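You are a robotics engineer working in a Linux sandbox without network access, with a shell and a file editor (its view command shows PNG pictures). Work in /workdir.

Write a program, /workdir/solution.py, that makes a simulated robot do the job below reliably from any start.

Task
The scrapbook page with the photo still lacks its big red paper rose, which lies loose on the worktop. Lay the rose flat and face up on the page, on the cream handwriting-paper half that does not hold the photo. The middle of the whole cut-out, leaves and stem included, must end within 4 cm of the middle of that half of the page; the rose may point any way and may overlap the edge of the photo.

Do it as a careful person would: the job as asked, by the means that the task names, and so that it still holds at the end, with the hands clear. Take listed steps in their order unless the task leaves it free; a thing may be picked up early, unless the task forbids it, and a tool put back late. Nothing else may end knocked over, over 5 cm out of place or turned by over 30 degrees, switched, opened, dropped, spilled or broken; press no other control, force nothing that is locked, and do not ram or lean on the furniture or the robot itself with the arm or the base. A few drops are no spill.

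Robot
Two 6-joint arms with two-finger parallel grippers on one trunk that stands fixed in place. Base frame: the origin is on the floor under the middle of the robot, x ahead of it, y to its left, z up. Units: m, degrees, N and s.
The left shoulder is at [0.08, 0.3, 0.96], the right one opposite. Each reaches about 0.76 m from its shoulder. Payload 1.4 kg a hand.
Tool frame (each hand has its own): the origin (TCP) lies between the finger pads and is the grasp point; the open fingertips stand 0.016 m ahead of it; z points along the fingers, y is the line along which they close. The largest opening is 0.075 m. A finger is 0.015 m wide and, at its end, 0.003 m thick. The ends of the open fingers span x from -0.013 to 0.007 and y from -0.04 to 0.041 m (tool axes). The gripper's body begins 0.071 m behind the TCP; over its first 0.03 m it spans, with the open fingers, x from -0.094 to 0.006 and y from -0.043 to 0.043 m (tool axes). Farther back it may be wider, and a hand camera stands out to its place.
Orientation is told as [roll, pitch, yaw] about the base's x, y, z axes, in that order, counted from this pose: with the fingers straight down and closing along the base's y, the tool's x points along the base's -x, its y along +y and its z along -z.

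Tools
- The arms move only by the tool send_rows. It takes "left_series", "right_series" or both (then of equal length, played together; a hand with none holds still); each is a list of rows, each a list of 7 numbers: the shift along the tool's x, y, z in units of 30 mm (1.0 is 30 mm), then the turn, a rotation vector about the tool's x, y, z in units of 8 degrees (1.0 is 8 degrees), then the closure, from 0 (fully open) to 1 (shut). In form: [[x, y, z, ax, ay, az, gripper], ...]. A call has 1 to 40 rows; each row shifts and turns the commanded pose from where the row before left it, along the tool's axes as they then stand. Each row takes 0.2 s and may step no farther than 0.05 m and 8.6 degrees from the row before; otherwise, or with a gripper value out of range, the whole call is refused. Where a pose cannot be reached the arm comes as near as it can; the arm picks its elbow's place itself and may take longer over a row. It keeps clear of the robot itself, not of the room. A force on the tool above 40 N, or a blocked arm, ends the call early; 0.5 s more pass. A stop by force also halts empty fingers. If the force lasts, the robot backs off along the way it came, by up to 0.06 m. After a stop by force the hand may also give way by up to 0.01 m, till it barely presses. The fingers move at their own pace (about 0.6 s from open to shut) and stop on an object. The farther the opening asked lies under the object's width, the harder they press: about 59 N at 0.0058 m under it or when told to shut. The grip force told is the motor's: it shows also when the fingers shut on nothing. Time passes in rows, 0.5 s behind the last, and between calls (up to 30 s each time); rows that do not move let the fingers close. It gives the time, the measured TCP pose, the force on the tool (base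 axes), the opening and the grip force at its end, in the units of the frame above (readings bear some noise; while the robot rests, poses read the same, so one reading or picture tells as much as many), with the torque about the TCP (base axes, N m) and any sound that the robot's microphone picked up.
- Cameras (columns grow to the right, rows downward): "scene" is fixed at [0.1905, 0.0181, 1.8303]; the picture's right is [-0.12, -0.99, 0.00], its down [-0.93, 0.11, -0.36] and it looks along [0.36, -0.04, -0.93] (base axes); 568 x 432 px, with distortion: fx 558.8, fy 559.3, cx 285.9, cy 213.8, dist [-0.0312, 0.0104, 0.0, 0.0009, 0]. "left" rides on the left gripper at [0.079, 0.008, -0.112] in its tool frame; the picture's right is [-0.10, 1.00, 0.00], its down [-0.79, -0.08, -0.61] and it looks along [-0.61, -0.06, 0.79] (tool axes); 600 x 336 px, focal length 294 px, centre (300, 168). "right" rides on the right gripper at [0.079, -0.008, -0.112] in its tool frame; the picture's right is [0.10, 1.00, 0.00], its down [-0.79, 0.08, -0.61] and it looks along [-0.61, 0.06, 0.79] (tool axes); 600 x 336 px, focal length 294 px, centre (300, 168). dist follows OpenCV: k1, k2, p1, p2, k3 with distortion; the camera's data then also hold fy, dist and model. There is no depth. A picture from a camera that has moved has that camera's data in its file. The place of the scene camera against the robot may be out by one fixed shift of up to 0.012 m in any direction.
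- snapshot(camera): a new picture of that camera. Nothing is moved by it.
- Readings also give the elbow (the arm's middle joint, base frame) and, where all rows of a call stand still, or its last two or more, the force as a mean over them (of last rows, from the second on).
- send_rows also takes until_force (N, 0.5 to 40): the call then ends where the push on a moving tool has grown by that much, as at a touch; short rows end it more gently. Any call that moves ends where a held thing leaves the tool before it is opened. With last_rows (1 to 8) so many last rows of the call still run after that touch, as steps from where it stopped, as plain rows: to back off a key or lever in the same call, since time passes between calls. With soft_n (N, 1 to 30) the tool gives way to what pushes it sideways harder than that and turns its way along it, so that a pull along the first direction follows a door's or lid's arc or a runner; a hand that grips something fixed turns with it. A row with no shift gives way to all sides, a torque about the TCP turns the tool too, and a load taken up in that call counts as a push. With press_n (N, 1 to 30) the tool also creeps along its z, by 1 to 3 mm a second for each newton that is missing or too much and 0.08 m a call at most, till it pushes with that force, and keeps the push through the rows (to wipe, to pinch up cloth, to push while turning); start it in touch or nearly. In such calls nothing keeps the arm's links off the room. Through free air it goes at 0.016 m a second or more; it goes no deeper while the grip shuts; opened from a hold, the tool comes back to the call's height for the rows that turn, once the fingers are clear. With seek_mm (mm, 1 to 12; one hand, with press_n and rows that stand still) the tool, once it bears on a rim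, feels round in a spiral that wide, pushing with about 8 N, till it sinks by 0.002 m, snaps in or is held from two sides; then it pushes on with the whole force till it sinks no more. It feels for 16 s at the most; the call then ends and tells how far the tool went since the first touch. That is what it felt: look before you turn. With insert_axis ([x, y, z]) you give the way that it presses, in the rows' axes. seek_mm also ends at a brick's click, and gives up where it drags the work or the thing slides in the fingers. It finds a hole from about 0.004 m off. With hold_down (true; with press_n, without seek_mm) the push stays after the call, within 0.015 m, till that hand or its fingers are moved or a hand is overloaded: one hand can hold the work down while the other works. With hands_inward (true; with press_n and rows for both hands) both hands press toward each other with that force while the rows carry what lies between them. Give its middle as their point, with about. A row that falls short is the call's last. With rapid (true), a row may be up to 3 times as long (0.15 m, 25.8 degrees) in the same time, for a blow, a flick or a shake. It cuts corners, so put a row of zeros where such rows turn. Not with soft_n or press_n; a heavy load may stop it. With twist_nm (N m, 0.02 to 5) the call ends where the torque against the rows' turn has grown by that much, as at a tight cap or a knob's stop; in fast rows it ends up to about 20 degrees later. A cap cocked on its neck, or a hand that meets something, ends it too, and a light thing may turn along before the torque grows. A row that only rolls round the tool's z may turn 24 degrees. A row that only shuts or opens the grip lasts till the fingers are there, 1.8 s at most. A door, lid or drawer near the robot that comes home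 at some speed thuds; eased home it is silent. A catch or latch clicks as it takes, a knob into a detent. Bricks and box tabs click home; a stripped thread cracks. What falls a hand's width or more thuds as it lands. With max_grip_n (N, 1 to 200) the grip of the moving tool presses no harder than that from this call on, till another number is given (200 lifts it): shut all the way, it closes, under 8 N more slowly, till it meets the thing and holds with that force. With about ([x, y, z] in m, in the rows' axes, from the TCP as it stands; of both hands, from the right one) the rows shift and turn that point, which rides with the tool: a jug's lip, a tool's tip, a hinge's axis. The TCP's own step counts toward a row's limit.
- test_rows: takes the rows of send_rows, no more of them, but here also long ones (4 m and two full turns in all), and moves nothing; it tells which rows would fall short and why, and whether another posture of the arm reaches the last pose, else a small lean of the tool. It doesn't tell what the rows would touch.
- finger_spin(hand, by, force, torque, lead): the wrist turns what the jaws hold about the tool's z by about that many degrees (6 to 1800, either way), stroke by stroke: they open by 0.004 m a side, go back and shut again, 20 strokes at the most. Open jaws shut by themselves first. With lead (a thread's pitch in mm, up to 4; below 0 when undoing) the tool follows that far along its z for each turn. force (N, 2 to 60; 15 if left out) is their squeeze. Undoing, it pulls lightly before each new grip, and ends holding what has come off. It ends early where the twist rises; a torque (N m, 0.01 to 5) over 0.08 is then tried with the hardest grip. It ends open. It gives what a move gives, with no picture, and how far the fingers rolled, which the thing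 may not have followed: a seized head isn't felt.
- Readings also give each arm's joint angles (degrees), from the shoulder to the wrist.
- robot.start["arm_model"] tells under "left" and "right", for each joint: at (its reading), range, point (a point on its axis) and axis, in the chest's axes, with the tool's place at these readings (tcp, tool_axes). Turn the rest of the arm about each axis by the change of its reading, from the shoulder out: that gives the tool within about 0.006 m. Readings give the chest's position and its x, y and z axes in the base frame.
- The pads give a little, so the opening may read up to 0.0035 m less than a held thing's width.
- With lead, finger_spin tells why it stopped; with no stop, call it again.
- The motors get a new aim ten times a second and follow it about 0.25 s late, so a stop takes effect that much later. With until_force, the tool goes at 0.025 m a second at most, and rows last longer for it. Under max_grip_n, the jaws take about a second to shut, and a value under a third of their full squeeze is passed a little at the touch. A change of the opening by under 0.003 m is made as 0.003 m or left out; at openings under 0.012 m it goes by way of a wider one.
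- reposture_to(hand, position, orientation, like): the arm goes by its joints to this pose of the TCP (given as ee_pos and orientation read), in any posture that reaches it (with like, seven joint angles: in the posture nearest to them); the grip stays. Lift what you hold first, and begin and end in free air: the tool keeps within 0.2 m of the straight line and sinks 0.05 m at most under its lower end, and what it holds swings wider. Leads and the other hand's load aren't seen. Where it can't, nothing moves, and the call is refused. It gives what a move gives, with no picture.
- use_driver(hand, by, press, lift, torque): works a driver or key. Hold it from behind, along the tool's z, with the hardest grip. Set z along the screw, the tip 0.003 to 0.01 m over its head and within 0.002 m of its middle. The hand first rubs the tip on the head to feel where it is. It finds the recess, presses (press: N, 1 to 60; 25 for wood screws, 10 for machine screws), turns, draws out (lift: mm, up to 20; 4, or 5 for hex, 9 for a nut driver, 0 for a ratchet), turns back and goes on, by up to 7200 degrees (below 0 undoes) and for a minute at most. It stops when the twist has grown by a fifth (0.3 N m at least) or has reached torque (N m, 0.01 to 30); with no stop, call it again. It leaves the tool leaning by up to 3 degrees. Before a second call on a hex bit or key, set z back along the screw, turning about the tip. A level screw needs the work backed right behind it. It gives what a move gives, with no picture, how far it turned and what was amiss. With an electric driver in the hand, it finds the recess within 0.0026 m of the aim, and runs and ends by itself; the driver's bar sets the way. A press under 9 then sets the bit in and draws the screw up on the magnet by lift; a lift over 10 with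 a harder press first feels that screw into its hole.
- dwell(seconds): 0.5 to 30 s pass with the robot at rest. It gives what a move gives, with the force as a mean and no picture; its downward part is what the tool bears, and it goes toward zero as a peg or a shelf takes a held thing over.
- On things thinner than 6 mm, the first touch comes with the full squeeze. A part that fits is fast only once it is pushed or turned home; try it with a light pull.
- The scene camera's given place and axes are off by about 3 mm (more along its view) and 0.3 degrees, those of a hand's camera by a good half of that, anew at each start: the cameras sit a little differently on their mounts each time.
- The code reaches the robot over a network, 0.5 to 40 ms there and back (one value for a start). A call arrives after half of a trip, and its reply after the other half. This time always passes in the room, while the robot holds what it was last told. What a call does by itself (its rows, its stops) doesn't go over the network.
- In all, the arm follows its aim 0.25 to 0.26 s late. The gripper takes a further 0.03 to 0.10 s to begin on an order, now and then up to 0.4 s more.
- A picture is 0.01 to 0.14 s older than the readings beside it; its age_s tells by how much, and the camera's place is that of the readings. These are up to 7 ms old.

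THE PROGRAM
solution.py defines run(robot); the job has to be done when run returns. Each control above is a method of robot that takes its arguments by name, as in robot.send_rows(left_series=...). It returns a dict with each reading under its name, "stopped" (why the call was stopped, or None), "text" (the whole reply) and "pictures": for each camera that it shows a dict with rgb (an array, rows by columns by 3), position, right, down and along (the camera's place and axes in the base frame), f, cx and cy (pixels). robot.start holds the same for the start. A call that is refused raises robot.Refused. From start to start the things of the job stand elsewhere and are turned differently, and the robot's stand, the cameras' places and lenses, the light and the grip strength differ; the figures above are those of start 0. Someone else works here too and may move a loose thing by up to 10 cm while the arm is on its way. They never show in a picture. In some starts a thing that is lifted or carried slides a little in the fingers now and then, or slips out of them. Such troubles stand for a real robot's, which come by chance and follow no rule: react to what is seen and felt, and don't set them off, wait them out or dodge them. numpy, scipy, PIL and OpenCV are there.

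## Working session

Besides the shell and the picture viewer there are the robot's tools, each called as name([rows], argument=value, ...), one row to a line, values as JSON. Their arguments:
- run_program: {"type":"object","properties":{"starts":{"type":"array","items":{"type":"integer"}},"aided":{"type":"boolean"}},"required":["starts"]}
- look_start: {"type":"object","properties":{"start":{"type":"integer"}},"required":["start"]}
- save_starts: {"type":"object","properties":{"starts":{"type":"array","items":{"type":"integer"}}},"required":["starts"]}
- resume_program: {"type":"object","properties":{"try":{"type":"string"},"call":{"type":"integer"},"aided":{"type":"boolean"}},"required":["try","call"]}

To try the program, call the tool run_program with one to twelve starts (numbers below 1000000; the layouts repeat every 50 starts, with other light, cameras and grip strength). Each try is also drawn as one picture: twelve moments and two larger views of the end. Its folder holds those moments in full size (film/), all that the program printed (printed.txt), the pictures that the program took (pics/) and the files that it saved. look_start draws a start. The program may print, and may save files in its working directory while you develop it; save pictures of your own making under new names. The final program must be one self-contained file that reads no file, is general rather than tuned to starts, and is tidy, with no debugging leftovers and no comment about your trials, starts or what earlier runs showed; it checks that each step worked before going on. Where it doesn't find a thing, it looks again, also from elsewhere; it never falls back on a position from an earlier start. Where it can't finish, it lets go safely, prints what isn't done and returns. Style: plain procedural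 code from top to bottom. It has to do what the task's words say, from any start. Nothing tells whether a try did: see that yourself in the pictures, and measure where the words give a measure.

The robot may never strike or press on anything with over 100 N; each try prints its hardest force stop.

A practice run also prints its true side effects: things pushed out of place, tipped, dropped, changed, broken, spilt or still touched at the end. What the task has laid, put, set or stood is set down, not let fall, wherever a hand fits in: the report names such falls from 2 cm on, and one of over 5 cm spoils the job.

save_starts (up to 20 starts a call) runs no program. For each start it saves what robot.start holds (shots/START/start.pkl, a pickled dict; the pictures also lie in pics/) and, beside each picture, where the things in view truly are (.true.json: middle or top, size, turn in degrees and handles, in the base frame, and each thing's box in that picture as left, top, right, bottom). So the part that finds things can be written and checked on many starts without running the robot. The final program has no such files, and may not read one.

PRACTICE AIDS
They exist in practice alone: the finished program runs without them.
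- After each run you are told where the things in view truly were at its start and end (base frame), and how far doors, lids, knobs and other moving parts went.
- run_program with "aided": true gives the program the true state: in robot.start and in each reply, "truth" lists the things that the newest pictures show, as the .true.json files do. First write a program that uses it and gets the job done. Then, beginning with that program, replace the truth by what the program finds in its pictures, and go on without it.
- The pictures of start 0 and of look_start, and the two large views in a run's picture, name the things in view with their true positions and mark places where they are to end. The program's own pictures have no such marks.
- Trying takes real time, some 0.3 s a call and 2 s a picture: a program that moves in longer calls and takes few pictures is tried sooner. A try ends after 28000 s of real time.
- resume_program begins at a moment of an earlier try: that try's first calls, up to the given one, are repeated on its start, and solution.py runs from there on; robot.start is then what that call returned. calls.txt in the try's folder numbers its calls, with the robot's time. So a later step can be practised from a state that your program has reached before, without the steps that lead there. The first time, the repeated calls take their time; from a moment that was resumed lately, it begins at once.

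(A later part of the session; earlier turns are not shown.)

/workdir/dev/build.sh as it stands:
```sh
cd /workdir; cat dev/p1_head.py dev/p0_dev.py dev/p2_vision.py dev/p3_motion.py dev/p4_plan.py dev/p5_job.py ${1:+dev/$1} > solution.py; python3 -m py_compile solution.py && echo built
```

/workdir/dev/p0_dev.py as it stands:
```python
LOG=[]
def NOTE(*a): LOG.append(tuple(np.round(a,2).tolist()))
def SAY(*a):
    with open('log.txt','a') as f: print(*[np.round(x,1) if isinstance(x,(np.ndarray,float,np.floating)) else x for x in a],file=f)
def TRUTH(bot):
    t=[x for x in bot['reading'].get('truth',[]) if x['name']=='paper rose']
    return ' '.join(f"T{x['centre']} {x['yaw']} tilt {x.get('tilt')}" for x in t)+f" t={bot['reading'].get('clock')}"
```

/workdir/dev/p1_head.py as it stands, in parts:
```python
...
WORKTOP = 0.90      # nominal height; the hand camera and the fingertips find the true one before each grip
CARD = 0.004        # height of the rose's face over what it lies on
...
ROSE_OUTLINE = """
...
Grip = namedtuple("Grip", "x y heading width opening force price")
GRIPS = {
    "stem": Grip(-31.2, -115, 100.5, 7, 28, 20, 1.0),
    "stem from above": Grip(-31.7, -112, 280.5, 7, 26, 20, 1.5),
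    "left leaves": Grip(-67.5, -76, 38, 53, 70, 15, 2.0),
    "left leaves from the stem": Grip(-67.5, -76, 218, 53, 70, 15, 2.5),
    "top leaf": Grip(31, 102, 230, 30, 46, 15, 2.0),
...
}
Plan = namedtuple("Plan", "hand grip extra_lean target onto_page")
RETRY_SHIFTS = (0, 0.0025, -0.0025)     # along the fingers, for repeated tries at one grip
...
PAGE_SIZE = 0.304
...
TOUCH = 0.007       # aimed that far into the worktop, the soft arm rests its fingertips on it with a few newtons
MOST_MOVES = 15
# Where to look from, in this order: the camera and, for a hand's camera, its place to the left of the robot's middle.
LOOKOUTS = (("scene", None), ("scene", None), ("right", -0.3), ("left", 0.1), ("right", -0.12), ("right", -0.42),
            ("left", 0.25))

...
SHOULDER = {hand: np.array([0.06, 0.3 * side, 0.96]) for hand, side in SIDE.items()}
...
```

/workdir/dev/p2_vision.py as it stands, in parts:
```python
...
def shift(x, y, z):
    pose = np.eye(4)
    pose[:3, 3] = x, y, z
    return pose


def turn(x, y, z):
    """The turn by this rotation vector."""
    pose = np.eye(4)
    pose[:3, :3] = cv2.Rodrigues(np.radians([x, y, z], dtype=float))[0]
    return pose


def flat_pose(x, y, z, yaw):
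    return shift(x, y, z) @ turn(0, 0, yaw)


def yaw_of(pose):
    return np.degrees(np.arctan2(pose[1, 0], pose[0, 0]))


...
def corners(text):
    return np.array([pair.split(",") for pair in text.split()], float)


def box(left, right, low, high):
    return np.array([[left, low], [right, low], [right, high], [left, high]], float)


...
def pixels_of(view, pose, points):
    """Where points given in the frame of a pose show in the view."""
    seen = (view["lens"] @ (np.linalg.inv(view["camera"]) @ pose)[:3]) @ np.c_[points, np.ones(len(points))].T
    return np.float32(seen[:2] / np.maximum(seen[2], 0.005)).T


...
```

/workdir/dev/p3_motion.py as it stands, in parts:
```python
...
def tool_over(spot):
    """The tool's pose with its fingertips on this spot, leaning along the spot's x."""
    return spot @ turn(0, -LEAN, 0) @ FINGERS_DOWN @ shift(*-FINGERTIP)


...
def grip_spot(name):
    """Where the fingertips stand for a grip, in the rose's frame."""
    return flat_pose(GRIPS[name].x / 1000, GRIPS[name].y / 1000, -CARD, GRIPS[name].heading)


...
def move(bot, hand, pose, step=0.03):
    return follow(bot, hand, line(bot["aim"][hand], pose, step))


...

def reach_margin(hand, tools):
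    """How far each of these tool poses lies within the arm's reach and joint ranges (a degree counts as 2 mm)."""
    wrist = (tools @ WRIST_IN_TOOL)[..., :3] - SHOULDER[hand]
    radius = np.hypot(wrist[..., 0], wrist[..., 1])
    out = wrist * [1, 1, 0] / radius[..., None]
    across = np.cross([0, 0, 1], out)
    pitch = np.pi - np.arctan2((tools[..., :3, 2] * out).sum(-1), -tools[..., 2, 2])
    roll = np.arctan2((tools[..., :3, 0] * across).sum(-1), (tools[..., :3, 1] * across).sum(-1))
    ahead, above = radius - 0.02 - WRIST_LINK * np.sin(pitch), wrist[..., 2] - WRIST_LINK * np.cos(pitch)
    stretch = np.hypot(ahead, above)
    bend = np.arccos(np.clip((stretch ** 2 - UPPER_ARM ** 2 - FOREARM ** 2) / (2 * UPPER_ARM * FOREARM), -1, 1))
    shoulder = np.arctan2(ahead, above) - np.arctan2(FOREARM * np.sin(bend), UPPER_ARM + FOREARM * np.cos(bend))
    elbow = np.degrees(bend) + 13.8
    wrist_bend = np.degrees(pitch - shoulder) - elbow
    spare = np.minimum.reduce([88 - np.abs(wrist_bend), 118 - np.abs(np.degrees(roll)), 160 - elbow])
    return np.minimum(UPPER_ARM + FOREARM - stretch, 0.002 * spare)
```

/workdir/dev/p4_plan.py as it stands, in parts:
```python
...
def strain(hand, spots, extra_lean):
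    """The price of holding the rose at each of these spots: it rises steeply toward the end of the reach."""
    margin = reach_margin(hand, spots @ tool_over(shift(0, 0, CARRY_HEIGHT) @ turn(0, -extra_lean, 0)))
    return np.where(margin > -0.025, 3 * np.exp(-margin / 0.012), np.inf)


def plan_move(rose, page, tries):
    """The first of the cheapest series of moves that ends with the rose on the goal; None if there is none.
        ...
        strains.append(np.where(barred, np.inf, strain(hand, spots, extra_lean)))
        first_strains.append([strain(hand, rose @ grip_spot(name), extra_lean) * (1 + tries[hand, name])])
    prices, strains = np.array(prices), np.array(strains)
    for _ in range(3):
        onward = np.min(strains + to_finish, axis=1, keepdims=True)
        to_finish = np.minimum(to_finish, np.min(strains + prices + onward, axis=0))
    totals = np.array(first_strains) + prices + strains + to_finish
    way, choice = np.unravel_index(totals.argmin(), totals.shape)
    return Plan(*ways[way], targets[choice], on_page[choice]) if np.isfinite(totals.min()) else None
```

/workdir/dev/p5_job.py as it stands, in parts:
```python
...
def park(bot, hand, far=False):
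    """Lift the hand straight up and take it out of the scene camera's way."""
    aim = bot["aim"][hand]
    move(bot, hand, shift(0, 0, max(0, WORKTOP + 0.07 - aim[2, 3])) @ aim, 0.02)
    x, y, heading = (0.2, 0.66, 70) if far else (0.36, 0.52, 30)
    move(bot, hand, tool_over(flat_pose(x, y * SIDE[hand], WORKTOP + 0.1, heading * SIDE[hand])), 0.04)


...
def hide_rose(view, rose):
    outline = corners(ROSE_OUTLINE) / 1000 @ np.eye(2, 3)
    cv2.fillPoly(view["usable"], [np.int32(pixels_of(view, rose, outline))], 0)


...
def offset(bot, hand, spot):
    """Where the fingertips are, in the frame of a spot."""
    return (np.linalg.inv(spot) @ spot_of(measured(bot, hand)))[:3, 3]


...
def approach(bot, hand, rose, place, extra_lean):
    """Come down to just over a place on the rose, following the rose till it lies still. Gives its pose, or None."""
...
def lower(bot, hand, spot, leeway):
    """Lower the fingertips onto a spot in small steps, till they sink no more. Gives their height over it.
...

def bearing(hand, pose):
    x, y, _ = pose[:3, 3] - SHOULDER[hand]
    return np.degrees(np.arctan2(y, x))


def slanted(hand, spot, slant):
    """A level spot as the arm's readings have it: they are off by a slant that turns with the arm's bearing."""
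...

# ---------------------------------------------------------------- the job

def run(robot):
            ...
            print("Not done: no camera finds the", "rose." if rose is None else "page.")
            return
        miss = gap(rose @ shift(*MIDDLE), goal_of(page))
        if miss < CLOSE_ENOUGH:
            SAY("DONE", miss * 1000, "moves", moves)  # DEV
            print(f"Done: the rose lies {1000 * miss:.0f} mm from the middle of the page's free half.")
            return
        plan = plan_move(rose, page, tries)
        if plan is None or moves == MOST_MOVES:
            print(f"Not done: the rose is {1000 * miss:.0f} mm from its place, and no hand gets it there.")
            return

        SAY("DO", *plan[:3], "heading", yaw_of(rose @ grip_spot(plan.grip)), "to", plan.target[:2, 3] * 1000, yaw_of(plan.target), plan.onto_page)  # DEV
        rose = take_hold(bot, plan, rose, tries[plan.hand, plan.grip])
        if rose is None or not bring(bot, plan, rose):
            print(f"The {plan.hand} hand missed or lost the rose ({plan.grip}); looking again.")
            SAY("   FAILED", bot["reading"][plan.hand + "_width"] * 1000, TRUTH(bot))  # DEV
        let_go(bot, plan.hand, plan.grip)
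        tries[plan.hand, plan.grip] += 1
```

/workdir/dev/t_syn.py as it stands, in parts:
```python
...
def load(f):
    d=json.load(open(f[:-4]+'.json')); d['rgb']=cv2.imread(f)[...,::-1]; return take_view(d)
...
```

```bash
cd /workdir && cp -r dev dev_backup_027 && export OMP_NUM_THREADS=1 OPENBLAS_NUM_THREADS=1 && python3 - <<'E'
import re
s=open('dev/p1_head.py').read()
s=s.replace('"hand grip extra_lean target onto_page")','"hand grip extra_lean target onto_page price")')
open('dev/p1_head.py','w').write(s)
s=open('dev/p4_plan.py').read()
s=s.replace("return Plan(*ways[way], targets[choice], on_page[choice]) if np.isfinite(totals.min()) else None","return Plan(*ways[way], targets[choice], on_page[choice], totals.min())")
open('dev/p4_plan.py','w').write(s)
E
cat > dev/t_sweep.py <<'E'
import json,time,sys
exec(''.join(open(f'dev/{p}.py').read() for p in ('p1_head','p0_dev','p2_vision','p3_motion','p4_plan')))
from multiprocessing import Pool
OUT=corners(ROSE_OUTLINE)/1000
D=np.concatenate([a+(b-a)*np.linspace(0,1,6,endpoint=False)[:,None] for a,b in zip(OUT,np.roll(OUT,-1,0))])
def brg(p):
    x,y,_=p[:3,3]-SHOULDER['right']; return np.degrees(np.arctan2(y,x))
def path(rose,slant,depth,length):
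    fr=flat_pose(*rose[:2,3],WORKTOP,brg(rose)+slant)
    o=(np.linalg.inv(fr)@rose)[:2,[0,1,3]]@np.c_[OUT,np.ones(len(OUT))].T
    x=o[0].min()+depth; y=o[1][o[0]<x+0.02].min(); yc=o[1][o[0]<x].min()
    return fr@shift(x,y-0.025,0),fr@shift(x,yc+length,0)
def push(rose,a,b,mu=0.8,c=0.065):
    p=a[:2,3].copy(); d=b[:2,3]-p; n=int(np.linalg.norm(d)/0.001); d=d/n
    for _ in range(n):
        p+=d
        w=(rose[:2,:2]@D.T).T+rose[:2,3]; k=np.linalg.norm(w-p,axis=1).argmin(); e=w[k]-p; dist=np.linalg.norm(e)
        if dist<0.005:
            nn=e/dist; r=w[k]-rose[:2,3]; j=np.array([-r[1],r[0]]); M=np.eye(2)+np.outer(j,j)/c**2
            f=np.linalg.solve(M,d); t=np.array([-nn[1],nn[0]])
            if f@nn<=0 and d@nn<=0: continue
            if abs(f@t)>mu*(f@nn):
                f=nn+np.sign(f@t)*mu*t; f*=max(0,(d@nn))/(nn@M@f)
            rose=flat_pose(*(rose[:2,3]+f),rose[2,3],yaw_of(rose)+np.degrees(j@f/c**2))
    return rose
L=[]
for s in range(40):
    t=json.load(open(f'/workdir/shots/{s}/pics/000_scene.true.json'))['things']
    L.append(([x for x in t if x['name']=='paper rose'][0]['centre'],[x for x in t if x['name']=='scrapbook page'][0]['centre']))
def case(i):
    rng=np.random.default_rng(i); r,p=L[i%40]
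    a=rng.uniform(0,6.283); d=rng.uniform(.05,.1)*(rng.random()<0.4)
    return flat_pose(r[0]+d*np.cos(a)+rng.normal()*.007,r[1]+d*np.sin(a),0.904,rng.uniform(0,360)),flat_pose(*p[:2],0.9,-90)
def price(i):
    pl=plan_move(*case(i),Counter()); return pl.price,pl.grip,pl.extra_lean
def trial(arg):
    i,par,lim=arg; rose,page=case(i); ms=[]
    for n in range(6):
        if plan_move(rose,page,Counter()).price<lim: break
        a,b=path(rose,*par); a=flat_pose(*a[:3,3],brg(a)); ms.append(reach_margin('right',tool_over(a@shift(0,0,.016))))
        rose=push(rose,a,b)
    return n,min(ms),rose[1,3]-case(i)[0][1,3],rose[0,3]-case(i)[0][0,3]
if __name__=='__main__':
  with Pool(8) as P:
    R=P.map(price,range(2400)); pr=np.array([r[0] for r in R])
    print(np.histogram(pr,[0,3,5,8,10,12,15,20,25,30,40,100,np.inf])[0])
    for lo,hi in ((0,8),(8,12),(12,15),(15,20),(20,30),(30,1e9)):
        print(lo,hi,Counter((r[1],r[2]) for r in R if lo<=r[0]<hi).most_common(9))
    for lim in (15,):
      bad=np.nonzero(pr>=lim)[0]; print(len(bad))
      for par in [(s,d,l) for s in (0,20,35,50) for d in (0.025,0.04) for l in (0.06,0.09)]:
        T=np.array(P.map(trial,[(i,par,lim) for i in bad]))
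        print(par,np.bincount(T[:,0].astype(int),minlength=6),'margin',np.percentile(T[:,1]*1000,[0,5,25]).round(),'dy',np.percentile(T[:,2]*1000,[50,100]).round(),'dx',np.percentile(T[:,3]*1000,[0,50,100]).round())
E
nproc; time python3 dev/t_sweep.py
```

```text
1
[ 993 1159  195   19   13   10    2    2    2    0    0    5]
0 8 [(('stem', 0), 890), (('top leaf', 0), 596), (('left leaves', 0), 300), (('left leaves from the stem', 0), 179), (('stem from above', 0), 161), (('stem', 5), 83), (('left leaves from the stem', 5), 43), (('stem from above', 5), 39), (('thorn', 0), 20)]
8 12 [(('thorn', 5), 8), (('stem from above', 5), 6), (('stem from above', 10), 6), (('top leaf from above', 0), 4), (('top leaf from above', 5), 4), (('stem', 10), 2), (('top leaf', 5), 1), (('left leaves', 10), 1)]
12 15 [(('stem from above', 10), 7), (('thorn', 10), 2), (('thorn', 5), 1)]
15 20 [(('stem from above', 10), 2)]
20 30 [(('stem from above', 10), 2), (('top leaf from above', 10), 1), (('thorn', 10), 1)]
30 1000000000.0 []
11
(0, 0.025, 0.06) [0 5 4 2 0 0] margin [-19. -12.   8.] dy [ 81. 143.] dx [12. 34. 78.]
(0, 0.025, 0.09) [0 8 3 0 0 0] margin [-19. -14.  12.] dy [ 59. 139.] dx [13. 31. 75.]
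(0, 0.04, 0.06) [0 4 3 1 3 0] margin [-41. -40. -16.] dy [113. 217.] dx [ 6. 28. 98.]
(0, 0.04, 0.09) [0 6 3 2 0 0] margin [-40. -38.  -7.] dy [ 93. 229.] dx [ 11.  35. 105.]
(20, 0.025, 0.06) [0 5 5 1 0 0] margin [-35. -33. -22.] dy [ 86. 127.] dx [-23.   8.  31.]
(20, 0.025, 0.09) [0 9 2 0 0 0] margin [-29. -29. -21.] dy [ 74. 124.] dx [-20.   4.  53.]
(20, 0.04, 0.06) [0 4 4 3 0 0] margin [-58. -55. -38.] dy [101. 147.] dx [-42.  -1.  29.]
(20, 0.04, 0.09) [0 5 6 0 0 0] margin [-58. -52. -36.] dy [108. 151.] dx [-28.   2.  43.]
(35, 0.025, 0.06) [0 5 5 1 0 0] margin [-65. -65. -56.] dy [ 70. 134.] dx [-49.  -7.  15.]
(35, 0.025, 0.09) [0 9 2 0 0 0] margin [-65. -65. -56.] dy [ 56. 115.] dx [-38.  -6.   9.]
(35, 0.04, 0.06) [0 9 1 1 0 0] margin [-85. -83. -70.] dy [ 65. 170.] dx [-63. -11.   8.]
(35, 0.04, 0.09) [ 0 10  1  0  0  0] margin [-85. -83. -70.] dy [ 85. 122.] dx [-47. -13.  13.]
(50, 0.025, 0.06) [0 9 1 1 0 0] margin [-102.  -98.  -78.] dy [ 44. 110.] dx [-73. -12.  -0.]
(50, 0.025, 0.09) [0 9 2 0 0 0] margin [-102.  -98.  -78.] dy [ 54. 120.] dx [-67. -16.  -0.]
(50, 0.04, 0.06) [0 9 2 0 0 0] margin [-110. -105.  -84.] dy [ 25. 102.] dx [-58. -13.  -5.]
(50, 0.04, 0.09) [ 0 10  1  0  0  0] margin [-110. -105.  -84.] dy [41. 82.] dx [-52. -19.  -5.]
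real	1m18.145s
user	2m30.973s
sys	0m3.438s
```

```bash
cd /workdir && ls -d runs/*start31; cut -c1-200 runs/024_start31/log.txt | head -40
```

```text
runs/020_start31
runs/021_start31
runs/022_start31
runs/024_start31
runs/027_start31
survey scene [ 640.8 -406.3   24.2] [627.1   3.7 -90.1] [(0.7, 1.0), (0.66, 1.0)] T[0.634, -0.413, 0.903] 24.0 tilt 0 t=8.0
DO right stem from above heading -55.3 to [ 540.  -309.9] 5.0 False
   high chg 10.9 tip [-139.1   10.    60.8] tilt [-0.1 -1.9] [(0.71, 0.86)] T[0.634, -0.413, 0.903] 24.0 tilt 0 t=12.7
   low chg 4.3 tip [-56.    5.   31.1] tilt [-0.1 -1.5] [(0.65, 0.44)] T[0.634, -0.413, 0.903] 24.0 tilt 0 t=15.1
   hover 8 4.0
   land [-2.0, 2.8, 16.3, 0.3] .. [-0.6, 0.6, 0.9, 1.4] [0.9, 1.9, 1.7, 4.7] [1.2, 2.0, 0.5, 6.0] [1.1, 2.1, 0.7, 8.7] [11.9, -2.7, 5.1]
   closed 6.7 [ 1.6 -1.1  0.2]
   lifted [-0.8  0.6 20.5]
   brought T[0.541, -0.308, 0.917] 5.0 tilt 1 t=30.4 6.3 [0.5 1.9 9.1] [8.5, -0.1, 1.1]
   land [0.0, 0.0, 16.7, -5.9] .. [-0.3, -0.1, 3.9, 3.8] [-0.4, 0.7, 2.9, 5.3] [-0.6, 1.0, 2.0, 6.9] [-0.2, 0.9, 1.9, 9.3] [0.4, 1.0, 3.7]
survey scene [ 550.3 -301.6    4.8] [627.1   3.7 -90.1] [(0.74, 1.0), (0.66, 1.0)] T[0.543, -0.307, 0.903] 5.0 tilt 0 t=42.5
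DO right left leaves heading 42.8 to [ 623.9 -310.5] -70.0 False
   high chg 9.5 tip [-22.5   0.2  58.3] tilt [-0.4 -2.7] [(0.79, 0.94)] T[0.543, -0.307, 0.903] 5.0 tilt 0 t=48.3
   low chg 2.4 tip [ 1.4 -3.  21.8] tilt [-0.3 -2.7] [(0.75, 0.81)] T[0.543, -0.307, 0.903] 5.0 tilt 0 t=50.2
   land [-1.2, -1.3, 18.6, 2.6] .. [0.4, -0.3, 5.7, 5.7] [-0.6, 0.2, 2.2, 4.7] [-1.2, -0.0, 0.9, 5.9] [-0.3, 0.3, 0.7, 8.2] [-1.1, -0.5, 2.6]
   closed 53.6 [-0.   0.7  0.7]
   lifted [-0.4  1.7  7.5]
   brought T[0.62, -0.314, 0.924] -70.0 tilt 2 t=65.6 53.6 [-1.5 -2.3 17. ] [-7.2, -1.8, -1.7]
   land [-0.0, 0.0, 21.2, 2.0] .. [1.0, 1.4, 9.6, 6.5] [0.3, 0.4, 5.0, 5.8] [0.5, 0.7, 4.3, 7.7] [1.4, 0.6, 3.9, 9.8] [1.3, -0.4, 4.0]
survey scene [ 628.8 -307.3  -70.1] [627.1   3.7 -90.1] [(0.72, 1.0), (0.66, 1.0)] T[0.622, -0.313, 0.903] -70.0 tilt 0 t=76.2
DO right stem heading 30.4 to [625.6  74.9] -55.0 True
   high chg 7.4 tip [-25.7   1.3  57.1] tilt [-0.3 -2.4] [(0.8, 0.88)] T[0.622, -0.313, 0.903] -70.0 tilt 0 t=81.3
   low chg 1.9 tip [ 1.7 -0.3 23.2] tilt [-0.4 -2.4] [(0.78, 0.77)] T[0.622, -0.313, 0.903] -70.0 tilt 0 t=83.4
   land [1.1, -0.1, 22.1, 6.1] .. [-0.2, 0.3, 4.2, 6.7] [0.2, -0.6, 1.9, 6.9] [0.4, 0.1, 1.2, 8.7] [0.2, -0.3, 1.1, 11.1] [1.3, -1.9, 6.4]
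   closed 6.3 [1.2 1.8 1. ]
   lifted [-2.1  2.1 13.9]
   brought T[0.625, 0.061, 0.916] -56.0 tilt 11 t=100.7 6.7 [-1.8 -1.4 27.1] [-1.9, -1.4, -0.6]
   land [0.0, 0.0, 31.5, 5.1] .. [0.8, 0.2, 9.6, 11.3] [1.1, 0.3, 6.5, 12.1] [2.1, 0.1, 6.3, 14.4] [3.2, -0.2, 6.2, 16.9] [0.6, 0.6, 2.0]
survey scene [632.9  68.9 -57. ] [625.4  14.8 -89.8] [(0.59, 1.0), (0.59, 1.0), (0.17, 1.0), (0.18, 1.0), (0.63, 0.79)] T[0.626, 0.065, 0.903] -57.0 tilt 0 t=116.0
DONE 19.7 moves 3
```

```bash
cd /workdir && python3 - <<'E'
s=open('dev/p1_head.py').read()
s=s.replace('''MOST_MOVES = 15
''','''MOST_MOVES = 15
PUSH_PRICE = 15     # where every plan is dearer than that, the rose is first pushed round
PUSH_DEPTH, PUSH_RUN_UP, PUSH_LENGTH = 0.022, 0.018, 0.08
''')
open('dev/p1_head.py','w').write(s)

s=open('dev/p4_plan.py').read()
s=s.rstrip('\n')+'''


def plan_push(rose, page):
    """A stroke of the right hand's fingertips to the left and inward that catches the rose's near edge and turns it.

    Gives its start and its end in the rose's frame; None if the start is out of reach or the end is on the page.
    """
    for slant in (40, 20, 0):
        frame = flat_pose(*rose[:2, 3], rose[2, 3] - CARD, bearing("right", rose) + slant)
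        x, y, _, _ = np.linalg.inv(frame) @ rose @ np.c_[outline_of_rose(), np.ones(len(outline_of_rose()))].T
        track = x.min() + PUSH_DEPTH
        start = frame @ shift(track, y[x < track + 0.015].min() - PUSH_RUN_UP, 0)
        start = flat_pose(*start[:3, 3], bearing("right", start))
        end = frame @ shift(track, y[x < track].min() + PUSH_LENGTH, 0)
        if (np.linalg.inv(page) @ end)[0, 3] > PAGE_SIZE / 2 and strain("right", start, 5) < 3:
            return np.linalg.inv(rose) @ start, np.linalg.inv(rose) @ end
    return None
'''
open('dev/p4_plan.py','w').write(s)

s=open('dev/p2_vision.py').read()
s=s.replace('''def box(left''','''def outline_of_rose():
    return corners(ROSE_OUTLINE) / 1000 @ np.eye(2, 3)


def box(left''')
open('dev/p2_vision.py','w').write(s)

s=open('dev/p5_job.py').read()
s=s.replace('''    outline = corners(ROSE_OUTLINE) / 1000 @ np.eye(2, 3)
    cv2.fillPoly(view["usable"], [np.int32(pixels_of(view, rose, outline))], 0)''','''    cv2.fillPoly(view["usable"], [np.int32(pixels_of(view, rose, outline_of_rose()))], 0)''')
b='''def bearing(hand, pose):
    x, y, _ = pose[:3, 3] - SHOULDER[hand]
    return np.degrees(np.arctan2(y, x))


'''
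s=s.replace(b,'')
s=s.replace('''# ---------------------------------------------------------------- the job
''','''def push_round(bot, rose, start, end):
    """Rest the right hand's fingertips on the worktop beside the rose and stroke them along it."""
    bot["closure"]["right"] = 0.9
    rose = approach(bot, "right", rose, start, 0)
    if rose is not None and lower(bot, "right", rose @ start, 0.0015) < CARD:
        stroke = (rose @ (end - start))[:3, 3]
        if move(bot, "right", shift(*stroke) @ bot["aim"]["right"], 0.006):
            SAY("   pushed", offset(bot, "right", rose @ end) * 1000, bot["reading"]["right_ft_force"], TRUTH(bot))  # DEV
            move(bot, "right", shift(*-0.2 * stroke) @ bot["aim"]["right"], 0.006)
    park(bot, "right")


# ---------------------------------------------------------------- the job
''')
s=s.replace('''        if plan is None or moves == MOST_MOVES:
''','''        push = plan_push(rose, page) if plan.price > PUSH_PRICE + 3 * tries["push"] else None
        if moves == MOST_MOVES or (plan.price == np.inf and push is None):
''')
s=s.replace('''            return

        SAY("DO",''','''            return
        if push is not None:
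            SAY("DO push", plan.price, push[0][:2, 3] * 1000, push[1][:2, 3] * 1000)  # DEV
            push_round(bot, rose, *push)
            tries["push"] += 1
            continue

        SAY("DO", plan.price,''')
open('dev/p5_job.py','w').write(s)

s=open('dev/p3_motion.py').read()
s=s.replace('def reach_margin(',b+'def reach_margin(')
open('dev/p3_motion.py','w').write(s)
E
sh dev/build.sh
cat > dev/t_sweep2.py <<'E'
src=open('dev/t_sweep.py').read().split("def trial")[0]; exec(src)
import sys
if len(sys.argv)>1:
    for n in sys.argv[1:]: GRIPS.pop(n)
rng=np.random.default_rng(1); N=0; res=Counter()
for i in range(1500):
    rose,page=case(i)
    if rose[0,3]<0.58: continue
    r0=rose; log=[]
    for n in range(6):
        pl=plan_move(rose,page,Counter())
        if pl.price<PUSH_PRICE+3*n: break
        p=plan_push(rose,page)
        if p is None: log.append('NONE %.0f'%pl.price); break
        a,b=rose@p[0],rose@p[1]; rose=push(rose,a,b); log.append((rose[:2,3].round(3).tolist(),round(yaw_of(rose)),round(yaw_of(b)-bearing('right',rose))))
    if log: print(r0[:2,3].round(3),round(yaw_of(r0)),log,round(pl.price,1))
E
export OMP_NUM_THREADS=1 OPENBLAS_NUM_THREADS=1; python3 dev/t_sweep2.py; echo; python3 dev/t_sweep2.py thorn "top leaf from above" "top leaf from the right"
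```

```text
built
[ 0.671 -0.143] 31 [([0.67, -0.078], 7, 14)] 4.0
[ 0.682 -0.35 ] 31 [([0.697, -0.291], 8, 15)] 7.7
[ 0.666 -0.359] 44 [([0.667, -0.315], 11, 16)] 6.3
[ 0.705 -0.169] 67 [([0.692, -0.128], 32, 16), ([0.69, -0.062], 9, 15)] 4.6
[ 0.668 -0.279] 27 [([0.663, -0.239], 1, 36)] 3.9
[ 0.705 -0.238] 55 [([0.697, -0.195], 21, 16), ([0.704, -0.133], -6, 15)] 3.2
[ 0.708 -0.456] -164 [([0.741, -0.392], -177, -6), ([0.755, -0.352], 153, 17)] 7.9
[ 0.668 -0.276] 48 [([0.662, -0.233], 15, 16)] 4.4

[ 0.671 -0.143] 31 [([0.67, -0.078], 7, 14)] 4.0
[ 0.695 -0.335] 177 [([0.694, -0.295], 150, 36)] 5.2
[ 0.682 -0.35 ] 31 [([0.697, -0.291], 8, 15)] 7.7
[ 0.694 -0.339] -169 [([0.703, -0.299], 161, 16)] 4.6
[ 0.648 -0.273] -152 [([0.639, -0.237], 177, 36)] 3.5
[ 0.666 -0.359] 44 [([0.667, -0.315], 11, 16)] 6.3
[ 0.644 -0.218] -152 [([0.631, -0.187], 178, 37)] 3.8
[ 0.698 -0.164] -152 [([0.696, -0.123], 178, 16)] 6.3
[ 0.705 -0.169] 67 [([0.692, -0.128], 32, 16), ([0.69, -0.062], 9, 15)] 4.6
[ 0.673 -0.194] 71 [([0.663, -0.15], 37, 16), ([0.65, -0.112], 11, 36)] 3.1
[ 0.672 -0.272] -168 [([0.668, -0.225], 167, 36)] 3.2
[ 0.692 -0.334] -152 [([0.688, -0.293], 178, 36), ([0.684, -0.254], 149, 36)] 5.4
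[ 0.636 -0.379] -172 [([0.641, -0.316], 161, 34)] 3.6
[ 0.65  -0.218] 63 [([0.631, -0.169], 39, 35)] 11.9
[ 0.651 -0.307] -157 [([0.644, -0.272], 172, 37)] 5.6
[ 0.638 -0.413] -168 [([0.637, -0.377], 161, 37)] 5.3
[ 0.668 -0.279] 27 [([0.663, -0.239], 1, 36)] 3.9
[ 0.667 -0.419] -167 [([0.666, -0.382], 163, 37)] 6.8
[ 0.705 -0.238] 55 [([0.697, -0.195], 21, 16), ([0.704, -0.133], -6, 15)] 3.2
[ 0.708 -0.456] -164 [([0.741, -0.392], -177, -6), ([0.755, -0.352], 153, 17)] 12.0
[ 0.668 -0.276] 48 [([0.662, -0.233], 15, 16)] 4.4
[ 0.68  -0.324] -171 [([0.679, -0.278], 164, 36)] 4.0
[ 0.691 -0.418] -175 [([0.705, -0.379], 155, 16)] 6.6
```

resume_program(try="027_start31", call=14, aided=true)

```text
start 31: the program ran to its end; ended at 374 s after 281 calls; force stops 0; side effects: none; picture: runs/028_start31/film.png
truly, at the start (base frame, m): paper rose middle [0.634, -0.413, 0.903], turned 24.0 degrees; scrapbook page middle [0.62, 0.0, 0.9], turned -90.0 degrees; foam square middle [0.733, 0.293, 0.901], turned -90.0 degrees; foam square middle [0.733, 0.281, 0.901], turned -90.0 degrees; foam square middle [0.733, 0.269, 0.901], turned -90.0 degrees; foam square middle [0.745, 0.269, 0.901], turned -90.0 degrees; foam square middle [0.745, 0.256, 0.901], turned -90.0 degrees; foam square middle [0.745, 0.244, 0.901], turned -90.0 degrees; foam square middle [0.745, 0.231, 0.901], turned -90.0 degrees; foam square middle [0.758, 0.256, 0.901], turned -90.0 degrees; foam square middle [0.758, 0.244, 0.901], turned -90.0 degrees; foam square middle [0.758, 0.231, 0.901], turned -90.0 degrees; foam square middle [0.758, 0.219, 0.901], turned -90.0 degrees; foam square middle [0.758, 0.207, 0.901], turned -90.0 degrees; foam square liner middle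 [0.77, 0.25, 0.9], turned -90.0 degrees; foam square middle [0.77, 0.231, 0.901], turned -90.0 degrees
truly, at the end (base frame, m): paper rose middle [0.703, -0.454, 0.903], turned 18.0 degrees; scrapbook page middle [0.62, 0.0, 0.9], turned -90.0 degrees; top right drawer unit drawer middle [0.677, -0.6, 0.779], slid to 0.0 (shut 0.0, open 0.475); top left drawer unit drawer middle [0.677, 0.6, 0.779], slid to 0.0 (shut 0.0, open 0.475); foam square middle [0.733, 0.293, 0.901], turned -90.0 degrees
truly, parts that move: top left drawer unit drawer slides from 0 (shut) to 475 (open) mm: 0 at the start, 0 to 0 on the way, 0 at the end; top right drawer unit drawer slides from 0 (shut) to 475 (open) mm: 0 at the start, 0 to 0 on the way, 0 at the end; second right drawer unit drawer slides from 0 (shut) to 475 (open) mm: 0 at the start, 0 to 0 on the way, 0 at the end; top middle drawer unit drawer slides from 0 (shut) to 475 (open) mm: 0 at the start, 0 to 0 on the way, 0 at the end
Not done: the rose is 531 mm from its place, and no hand gets it there.
```

```bash
cd /workdir && cut -c1-230 runs/028_start31/log.txt | head -60
```

```text
survey scene [ 685.4 -492.6   23. ] [627.1   3.7 -90.1] [(0.73, 1.0), (0.66, 1.0)] T[0.678, -0.499, 0.903] 23.0 tilt 0 t=25.2
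DO push inf [-99.6 -85.5] [-65.8   6.5]
   high chg 17.7 tip [-47.1  13.2  47.6] tilt [-1.1 -2.2] [(0.28, 0.87), (0.69, 0.81)] T[0.678, -0.499, 0.903] 23.0 tilt 0 t=29.8
   hover 4 4.0
   low chg 6.5 tip [-7.7  5.1 16.4] tilt [-0.3 -2.5] [(0.62, 0.53)] T[0.678, -0.499, 0.903] 23.0 tilt 0 t=32.0
   hover 3 4.0
   low chg 1.7 tip [-6.9  1.  12.1] tilt [-0.5 -2.6] [(0.59, 0.52), (0.59, 0.52), (0.59, 0.52), (0.59, 0.52), (0.36, 0.79)] T[0.678, -0.499, 0.903] 23.0 tilt 0 t=33.3
   hover 3 4.0
   land [-6.8, 0.9, 13.0, -3.0] .. [-0.5, 0.0, 1.1, 0.6] [0.9, 0.0, 1.1, 3.1] [1.0, -0.3, 1.0, 5.5] [1.0, -0.1, 1.0, 8.0] [5.2, -2.8, 5.4]
   pushed [  5.9 -17.5   0.2] [4.0, -3.2, 1.2] T[0.686, -0.486, 0.903] 18.0 tilt 0 t=46.1
survey scene [ 693.  -479.5   18.5] [627.1   3.7 -90.1] [(0.73, 1.0), (0.66, 1.0)] T[0.686, -0.486, 0.903] 18.0 tilt 0 t=50.5
DO push inf [-97.  -33.5] [-26.7  69.5]
   high chg 14.5 tip [-35.9  11.5  51.1] tilt [-1.1 -2.4] [(0.75, 0.94)] T[0.686, -0.486, 0.903] 18.0 tilt 0 t=54.9
   low chg 3.1 tip [-7.2  4.8 16.5] tilt [-1.2 -2.5] [(0.69, 0.79)] T[0.686, -0.486, 0.903] 18.0 tilt 0 t=56.8
   land [-7.6, 2.2, 15.1, -0.9] .. [1.7, 0.5, 1.9, 1.4] [2.6, -0.3, 0.5, 2.5] [2.8, -0.2, 0.1, 4.6] [2.6, -0.4, 0.1, 7.1] [4.8, -2.0, 5.4]
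   pushed [ 1.1 -8.2 -0.2] [-4.2, 0.0, 0.5] T[0.686, -0.486, 0.903] 18.0 tilt 0 t=68.8
survey scene [ 693.  -479.5   18.5] [627.1   3.7 -90.1] [(0.73, 1.0), (0.66, 1.0)] T[0.686, -0.486, 0.903] 18.0 tilt 0 t=73.6
DO push inf [-97.  -33.5] [-26.7  69.5]
   high chg 15.3 tip [-36.6  11.4  52.7] tilt [-1.1 -2.4] [(0.75, 0.95)] T[0.686, -0.486, 0.903] 18.0 tilt 0 t=78.1
   low chg 2.6 tip [-9.   3.9 14.5] tilt [-1.2 -2.7] [(0.7, 0.77)] T[0.686, -0.486, 0.903] 18.0 tilt 0 t=80.0
   land [-7.9, 2.2, 13.6, -2.4] .. [1.0, -0.5, 2.7, 2.2] [2.0, -0.4, 0.6, 2.6] [2.1, -0.3, 0.4, 4.9] [2.0, -0.4, 0.5, 7.5] [5.0, -2.7, 5.4]
   pushed [-2.3 -3.  -0.4] [-5.1, 0.5, 1.8] T[0.686, -0.486, 0.903] 18.0 tilt 0 t=92.0
survey scene [ 693.  -479.5   18.5] [627.1   3.7 -90.1] [(0.73, 1.0), (0.66, 1.0)] T[0.686, -0.486, 0.903] 18.0 tilt 0 t=96.8
DO push inf [-97.  -33.5] [-26.7  69.5]
   high chg 14.3 tip [-37.8  10.   51.5] tilt [-1.1 -2.5] [(0.75, 0.95)] T[0.686, -0.486, 0.903] 18.0 tilt 0 t=101.1
   low chg 3.6 tip [-11.6   5.1  11.4] tilt [-1.3 -2.7] [(0.71, 0.76)] T[0.686, -0.486, 0.903] 18.0 tilt 0 t=103.0
   land [-7.8, 1.9, 12.9, -3.1] .. [2.7, 0.1, 2.8, 4.8] [2.7, 0.0, 0.6, 5.1] [2.7, 0.0, 0.5, 7.5] [2.7, -0.0, 0.2, 9.7] [5.9, -2.3, 6.8]
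   pushed [-0.2 -4.9 -0.4] [-9.6, 1.6, 2.0] T[0.69, -0.477, 0.903] 18.0 tilt 0 t=115.8
survey scene [ 697.3 -470.6   18.1] [627.1   3.7 -90.1] [(0.74, 1.0), (0.66, 1.0)] T[0.69, -0.477, 0.903] 18.0 tilt 0 t=120.7
DO push inf [-96.  -34.4] [-27.8  70.4]
   high chg 13.8 tip [-33.8  12.5  52.5] tilt [-1.  -2.5] [(0.75, 0.97)] T[0.69, -0.477, 0.903] 18.0 tilt 0 t=125.1
   low chg 4.0 tip [-8.   7.6 13.2] tilt [-1.1 -2.5] [(0.7, 0.78)] T[0.69, -0.477, 0.903] 18.0 tilt 0 t=126.9
   land [-6.8, 3.6, 11.6, -4.4] .. [1.6, -0.1, 2.8, 2.3] [2.7, -0.4, 0.9, 2.9] [2.8, -0.4, 0.7, 5.2] [2.7, -0.5, 0.8, 7.8] [6.4, -1.7, 5.3]
   pushed [-16.2 -59.9   0.5] [-7.4, -4.5, 4.4] T[0.697, -0.47, 0.903] 18.0 tilt 0 t=138.8
survey scene [ 703.6 -463.8   17.9] [627.1   3.7 -90.1] [(0.74, 1.0), (0.66, 1.0)] T[0.697, -0.47, 0.903] 18.0 tilt 0 t=143.7
DO push inf [-95.3 -35.1] [-28.6  71.1]
   high chg 13.9 tip [-35.1  13.   52.6] tilt [-1.  -2.4] [(0.75, 0.97)] T[0.697, -0.47, 0.903] 18.0 tilt 0 t=147.6
   low chg 4.2 tip [-6.2  8.3 15.2] tilt [-1.1 -2.6] [(0.7, 0.81)] T[0.697, -0.47, 0.903] 18.0 tilt 0 t=149.4
   land [-7.6, 4.1, 7.4, -8.6] .. [2.0, 0.1, 1.7, 2.2] [1.9, -0.2, 0.7, 3.7] [1.9, -0.4, 0.5, 6.0] [1.9, -0.4, 0.4, 8.4] [5.7, -2.1, 6.5]
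   pushed [-3.5 -2.4  2.1] [-2.2, 2.3, 1.6] T[0.697, -0.47, 0.903] 18.0 tilt 0 t=162.2
survey scene [ 703.6 -463.8   17.9] [627.1   3.7 -90.1] [(0.74, 1.0), (0.66, 1.0)] T[0.697, -0.47, 0.903] 18.0 tilt 0 t=167.0
DO push inf [-95.3 -35.1] [-28.6  71.1]
   high chg 14.1 tip [-33.8  10.5  52.5] tilt [-1.  -2.3] [(0.75, 0.96)] T[0.697, -0.47, 0.903] 18.0 tilt 0 t=170.9
   low chg 3.3 tip [-6.   4.9 13.5] tilt [-1.1 -2.7] [(0.7, 0.79)] T[0.697, -0.47, 0.903] 18.0 tilt 0 t=172.7
   land [-8.3, 2.3, 4.1, -11.9] .. [1.3, -0.4, 0.2, 2.2] [3.5, -0.0, -0.2, 4.3] [3.6, -0.3, -0.3, 6.7] [3.6, -0.5, -0.5, 9.0] [5.0, -3.2, 5.6]
   pushed [ -2.1 -10.8   2.2] [2.1, 0.8, 1.9] T[0.697, -0.47, 0.903] 18.0 tilt 0 t=185.7
survey scene [ 703.6 -463.8   17.8] [627.1   3.7 -90.1] [(0.73, 1.0), (0.66, 1.0)] T[0.697, -0.47, 0.903] 18.0 tilt 0 t=190.6
DO push inf [-95.3 -35.1] [-28.6  71.1]
   high chg 13.7 tip [-36.2  11.6  53.1] tilt [-0.9 -2.4] [(0.75, 0.97)] T[0.697, -0.47, 0.903] 18.0 tilt 0 t=194.6
   low chg 3.0 tip [-8.   6.1 14.3] tilt [-1.1 -2.6] [(0.71, 0.8)] T[0.697, -0.47, 0.903] 18.0 tilt 0 t=196.3
   land [-5.8, 2.4, 13.7, -2.3] .. [2.2, -0.4, 2.0, 1.5] [3.2, -0.3, 1.0, 3.0] [3.0, -0.4, 0.8, 5.3] [3.0, -0.4, 1.0, 8.0] [8.9, -3.5, 4.9]
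   pushed [-3.4 -9.   0.1] [-6.4, 1.1, 1.1] T[0.697, -0.47, 0.903] 18.0 tilt 0 t=208.6
survey scene [ 703.6 -463.8   17.9] [627.1   3.7 -90.1] [(0.74, 1.0), (0.66, 1.0)] T[0.697, -0.47, 0.903] 18.0 tilt 0 t=213.6
DO push inf [-95.3 -35.1] [-28.6  71.1]
   high chg 14.1 tip [-33.5   9.9  50.4] tilt [-1.  -2.5] [(0.75, 0.96)] T[0.697, -0.47, 0.903] 18.0 tilt 0 t=217.7
   low chg 3.7 tip [-8.2  4.8 13.1] tilt [-1.1 -2.6] [(0.7, 0.78)] T[0.697, -0.47, 0.903] 18.0 tilt 0 t=219.5
   land [-6.9, 1.7, 10.3, -5.7] .. [2.7, -0.1, 2.8, 2.3] [2.4, -0.3, 0.7, 2.7] [2.5, -0.4, 0.5, 5.0] [2.3, -0.1, 0.6, 7.6] [4.8, -2.0, 5.0]
   pushed [-1.5 -7.8  2.3] [-7.9, 1.1, 1.6] T[0.703, -0.454, 0.903] 18.0 tilt 0 t=231.5
survey scene [ 709.5 -448.    17.8] [627.1   3.7 -90.1] [(0.73, 1.0), (0.66, 1.0)] T[0.703, -0.454, 0.903] 18.0 tilt 0 t=236.3
DO push inf [-94.  -36.3] [-30.   72.1]
```

View /workdir/runs/028_start31/film.png

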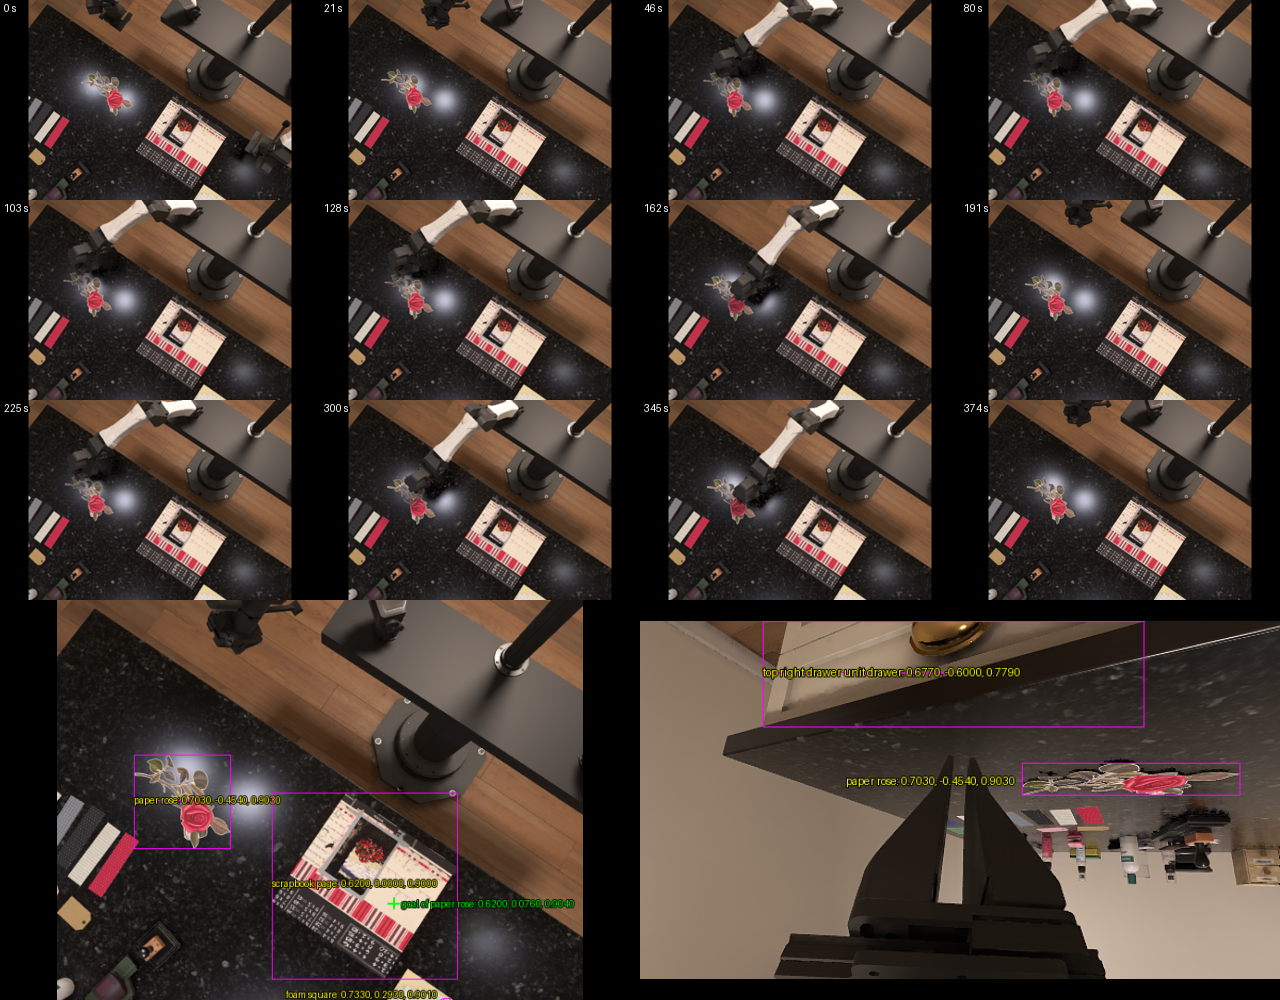

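```bash
cd /workdir && cp dev_backup_027/p*.py dev/ && python3 - <<'E'
s=open('dev/p1_head.py').read()
s=s.replace('''    "left leaves": Grip''','''    "stem aslant": Grip(-31.7, -112, 303, 7, 26, 20, 6.0),
    "left leaves": Grip''')
open('dev/p1_head.py','w').write(s)
E
sh dev/build.sh
```

```text
built
```

resume_program(try="027_start31", call=14, aided=true)

```text
start 31: the program ran to its end; ended at 25 s after 5 calls; force stops 0; side effects: none; picture: runs/029_start31/film.png
truly, at the start (base frame, m): paper rose middle [0.634, -0.413, 0.903], turned 24.0 degrees; scrapbook page middle [0.62, 0.0, 0.9], turned -90.0 degrees; foam square middle [0.733, 0.293, 0.901], turned -90.0 degrees; foam square middle [0.733, 0.281, 0.901], turned -90.0 degrees; foam square middle [0.733, 0.269, 0.901], turned -90.0 degrees; foam square middle [0.745, 0.269, 0.901], turned -90.0 degrees; foam square middle [0.745, 0.256, 0.901], turned -90.0 degrees; foam square middle [0.745, 0.244, 0.901], turned -90.0 degrees; foam square middle [0.745, 0.231, 0.901], turned -90.0 degrees; foam square middle [0.758, 0.256, 0.901], turned -90.0 degrees; foam square middle [0.758, 0.244, 0.901], turned -90.0 degrees; foam square middle [0.758, 0.231, 0.901], turned -90.0 degrees; foam square middle [0.758, 0.219, 0.901], turned -90.0 degrees; foam square middle [0.758, 0.207, 0.901], turned -90.0 degrees; foam square liner middle [0.77, 0.25, 0.9], turned -90.0 degrees; foam square middle [0.77, 0.231, 0.901], turned -90.0 degrees
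truly, at the end (base frame, m): paper rose middle [0.678, -0.499, 0.903], turned 23.0 degrees; scrapbook page middle [0.62, 0.0, 0.9], turned -90.0 degrees; top right drawer unit drawer middle [0.677, -0.6, 0.779], slid to 0.0 (shut 0.0, open 0.475); top left drawer unit drawer middle [0.677, 0.6, 0.779], slid to 0.0 (shut 0.0, open 0.475); foam square middle [0.733, 0.306, 0.901], turned -90.0 degrees; foam square middle [0.733, 0.293, 0.901], turned -90.0 degrees
truly, parts that move: top right drawer unit drawer slides from 0 (shut) to 475 (open) mm: 0 at the start, 0 to 0 on the way, 0 at the end; top left drawer unit drawer slides from 0 (shut) to 475 (open) mm: 0 at the start, 0 to 0 on the way, 0 at the end
Not done: the rose is 572 mm from its place, and no hand gets it there.
```

```bash
cd /workdir && cut -c1-230 runs/029_start31/log.txt | head -60
```

```text
survey scene [ 685.4 -492.6   23. ] [627.1   3.7 -90.1] [(0.73, 1.0), (0.66, 1.0)] T[0.678, -0.499, 0.903] 23.0 tilt 0 t=24.8
```

```bash
cd /workdir && export OMP_NUM_THREADS=1 OPENBLAS_NUM_THREADS=1 && cat > dev/t_far.py <<'E'
exec(''.join(open(f'dev/{p}.py').read() for p in ('p1_head','p0_dev','p2_vision','p3_motion','p4_plan')))
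for lean in (20,30,40,45,50,55):
    rs=np.arange(0.5,0.8,0.002); m=reach_margin('right',np.array([tool_over(shift(0.06+r,-0.3,0.91)@turn(0,40-lean,0)) for r in rs])); print(lean,rs[m>0].max())
rose=flat_pose(0.678,-0.499,0.904,23)
for n in GRIPS: print(n,[round(1000*float(reach_margin('right',rose@grip_spot(n)@tool_over(shift(0,0,0.016)@turn(0,-e,0))))) for e in (0,5,10)])
E
python3 dev/t_far.py; cat dev/ex8.py | head -60; ls runs | tr '\n' ' '
```

```text
20 0.534
30 0.5820000000000001
40 0.6320000000000001
45 0.6560000000000001
50 0.6780000000000002
55 0.7000000000000002
stem [-309, -325, -339]
stem from above [-89, -70, -51]
stem aslant [-73, -51, -29]
left leaves [-157, -159, -161]
left leaves from the stem [-168, -171, -175]
top leaf [-142, -147, -153]
top leaf from the right [-170, -179, -188]
top leaf from above [-108, -107, -108]
thorn [-241, -253, -263]
def drag(bot,hand,rose,depth,opening,way,swing,at=(0.02,0.04)):
    p=(rose@[*at,0,1]); head=bearing(hand,shift(*p[:3]))-swing/2
    place=flat_pose(*at,0,head-yaw_of(rose))
    SAY('DO drag',depth,opening,way,swing,'margin',reach_margin(hand,tool_over(rose@place))*1000,TRUTH(bot))
    bot['closure'][hand]=1-opening/75
    r=approach(bot,hand,rose,place)
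    if r is None: SAY('   no approach'); return
    lower(bot,hand,r@place,0.0015)
    tips = spot_of(measured(bot, hand)); level=flat_pose(*tips[:3, 3], yaw_of(r@place))
    slant = rotation_vector(turn(0, 0, -bearing(hand, level)) @ r @ turn(0, 0, bearing(hand, level) - yaw_of(r)))
    spots=[shift(way[0]*f/1000,way[1]*f/1000,0)@level@turn(0,0,swing*f) for f in np.linspace(0,1,16)]
    for part in (spots[:1],spots[1:6],spots[6:11],spots[11:]):
        ok=follow(bot,hand,[tool_over(slanted(hand,s,slant)@shift(0,0,-depth/1000)) for s in part])
        look(bot,'scene')
        SAY('   dragged',ok,offset(bot,hand,part[-1])*1000,bot['reading'][hand+'_ft_force'],TRUTH(bot))
    want=spots[-1]@np.linalg.inv(place); SAY('   want',want[:2,3]*1000,yaw_of(want))
def run(robot):
    bot = {"robot": robot, "reading": robot.start, "closure": dict.fromkeys(SIDE, 0.0),
           "rose": rose_model(), "page": page_model()}
    bot["aim"] = {hand: measured(bot, hand) for hand in SIDE}
    hand='right'; park(bot,hand); park(bot,'left')
    rose,page=survey(bot)
    for depth,opening,way,swing in [(10,40,(-60,0),0),(20,40,(-40,0),0),(15,40,(0,0),50),(15,10,(20,-30),0)]:
        drag(bot,hand,rose,depth,opening,way,swing)
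        park(bot,hand)
        rose=find_from_above(look(bot,'scene'),bot['rose'],0.904); SAY('   after',TRUTH(bot))
002_start1 004_start16 005_start16 006_start24 006_start27 006_start9 007_start23 007_start24 007_start33 008_start24 008_start27 008_start35 008_start8 009_start25 010_start25 011_start0 011_start14 011_start18 011_start5 012_start18 012_start24 012_start32 013_start26 013_start33 013_start36 014_start0 014_start1 014_start2 014_start22 015_start1 015_start2 015_start22 016_start2 016_start22 017_start1 017_start2 017_start22 018_start1 018_start2 018_start22 019_start1 019_start2 019_start22 020_start10 020_start16 020_start19 020_start22 020_start28 020_start3 020_start31 020_start37 021_start22 021_start31 022_start11 022_start26 022_start31 022_start32 023_start11 023_start16 023_start24 023_start34 024_start10 024_start17 024_start22 024_start3 024_start30 024_start31 024_start32 024_start37 025_start0 025_start17 025_start25 025_start29 026_start14 026_start29 026_start7 027_start14 027_start16 027_start18 027_start19 027_start28 027_start30 027_start31 027_start36 028_start31 029_start31 
```

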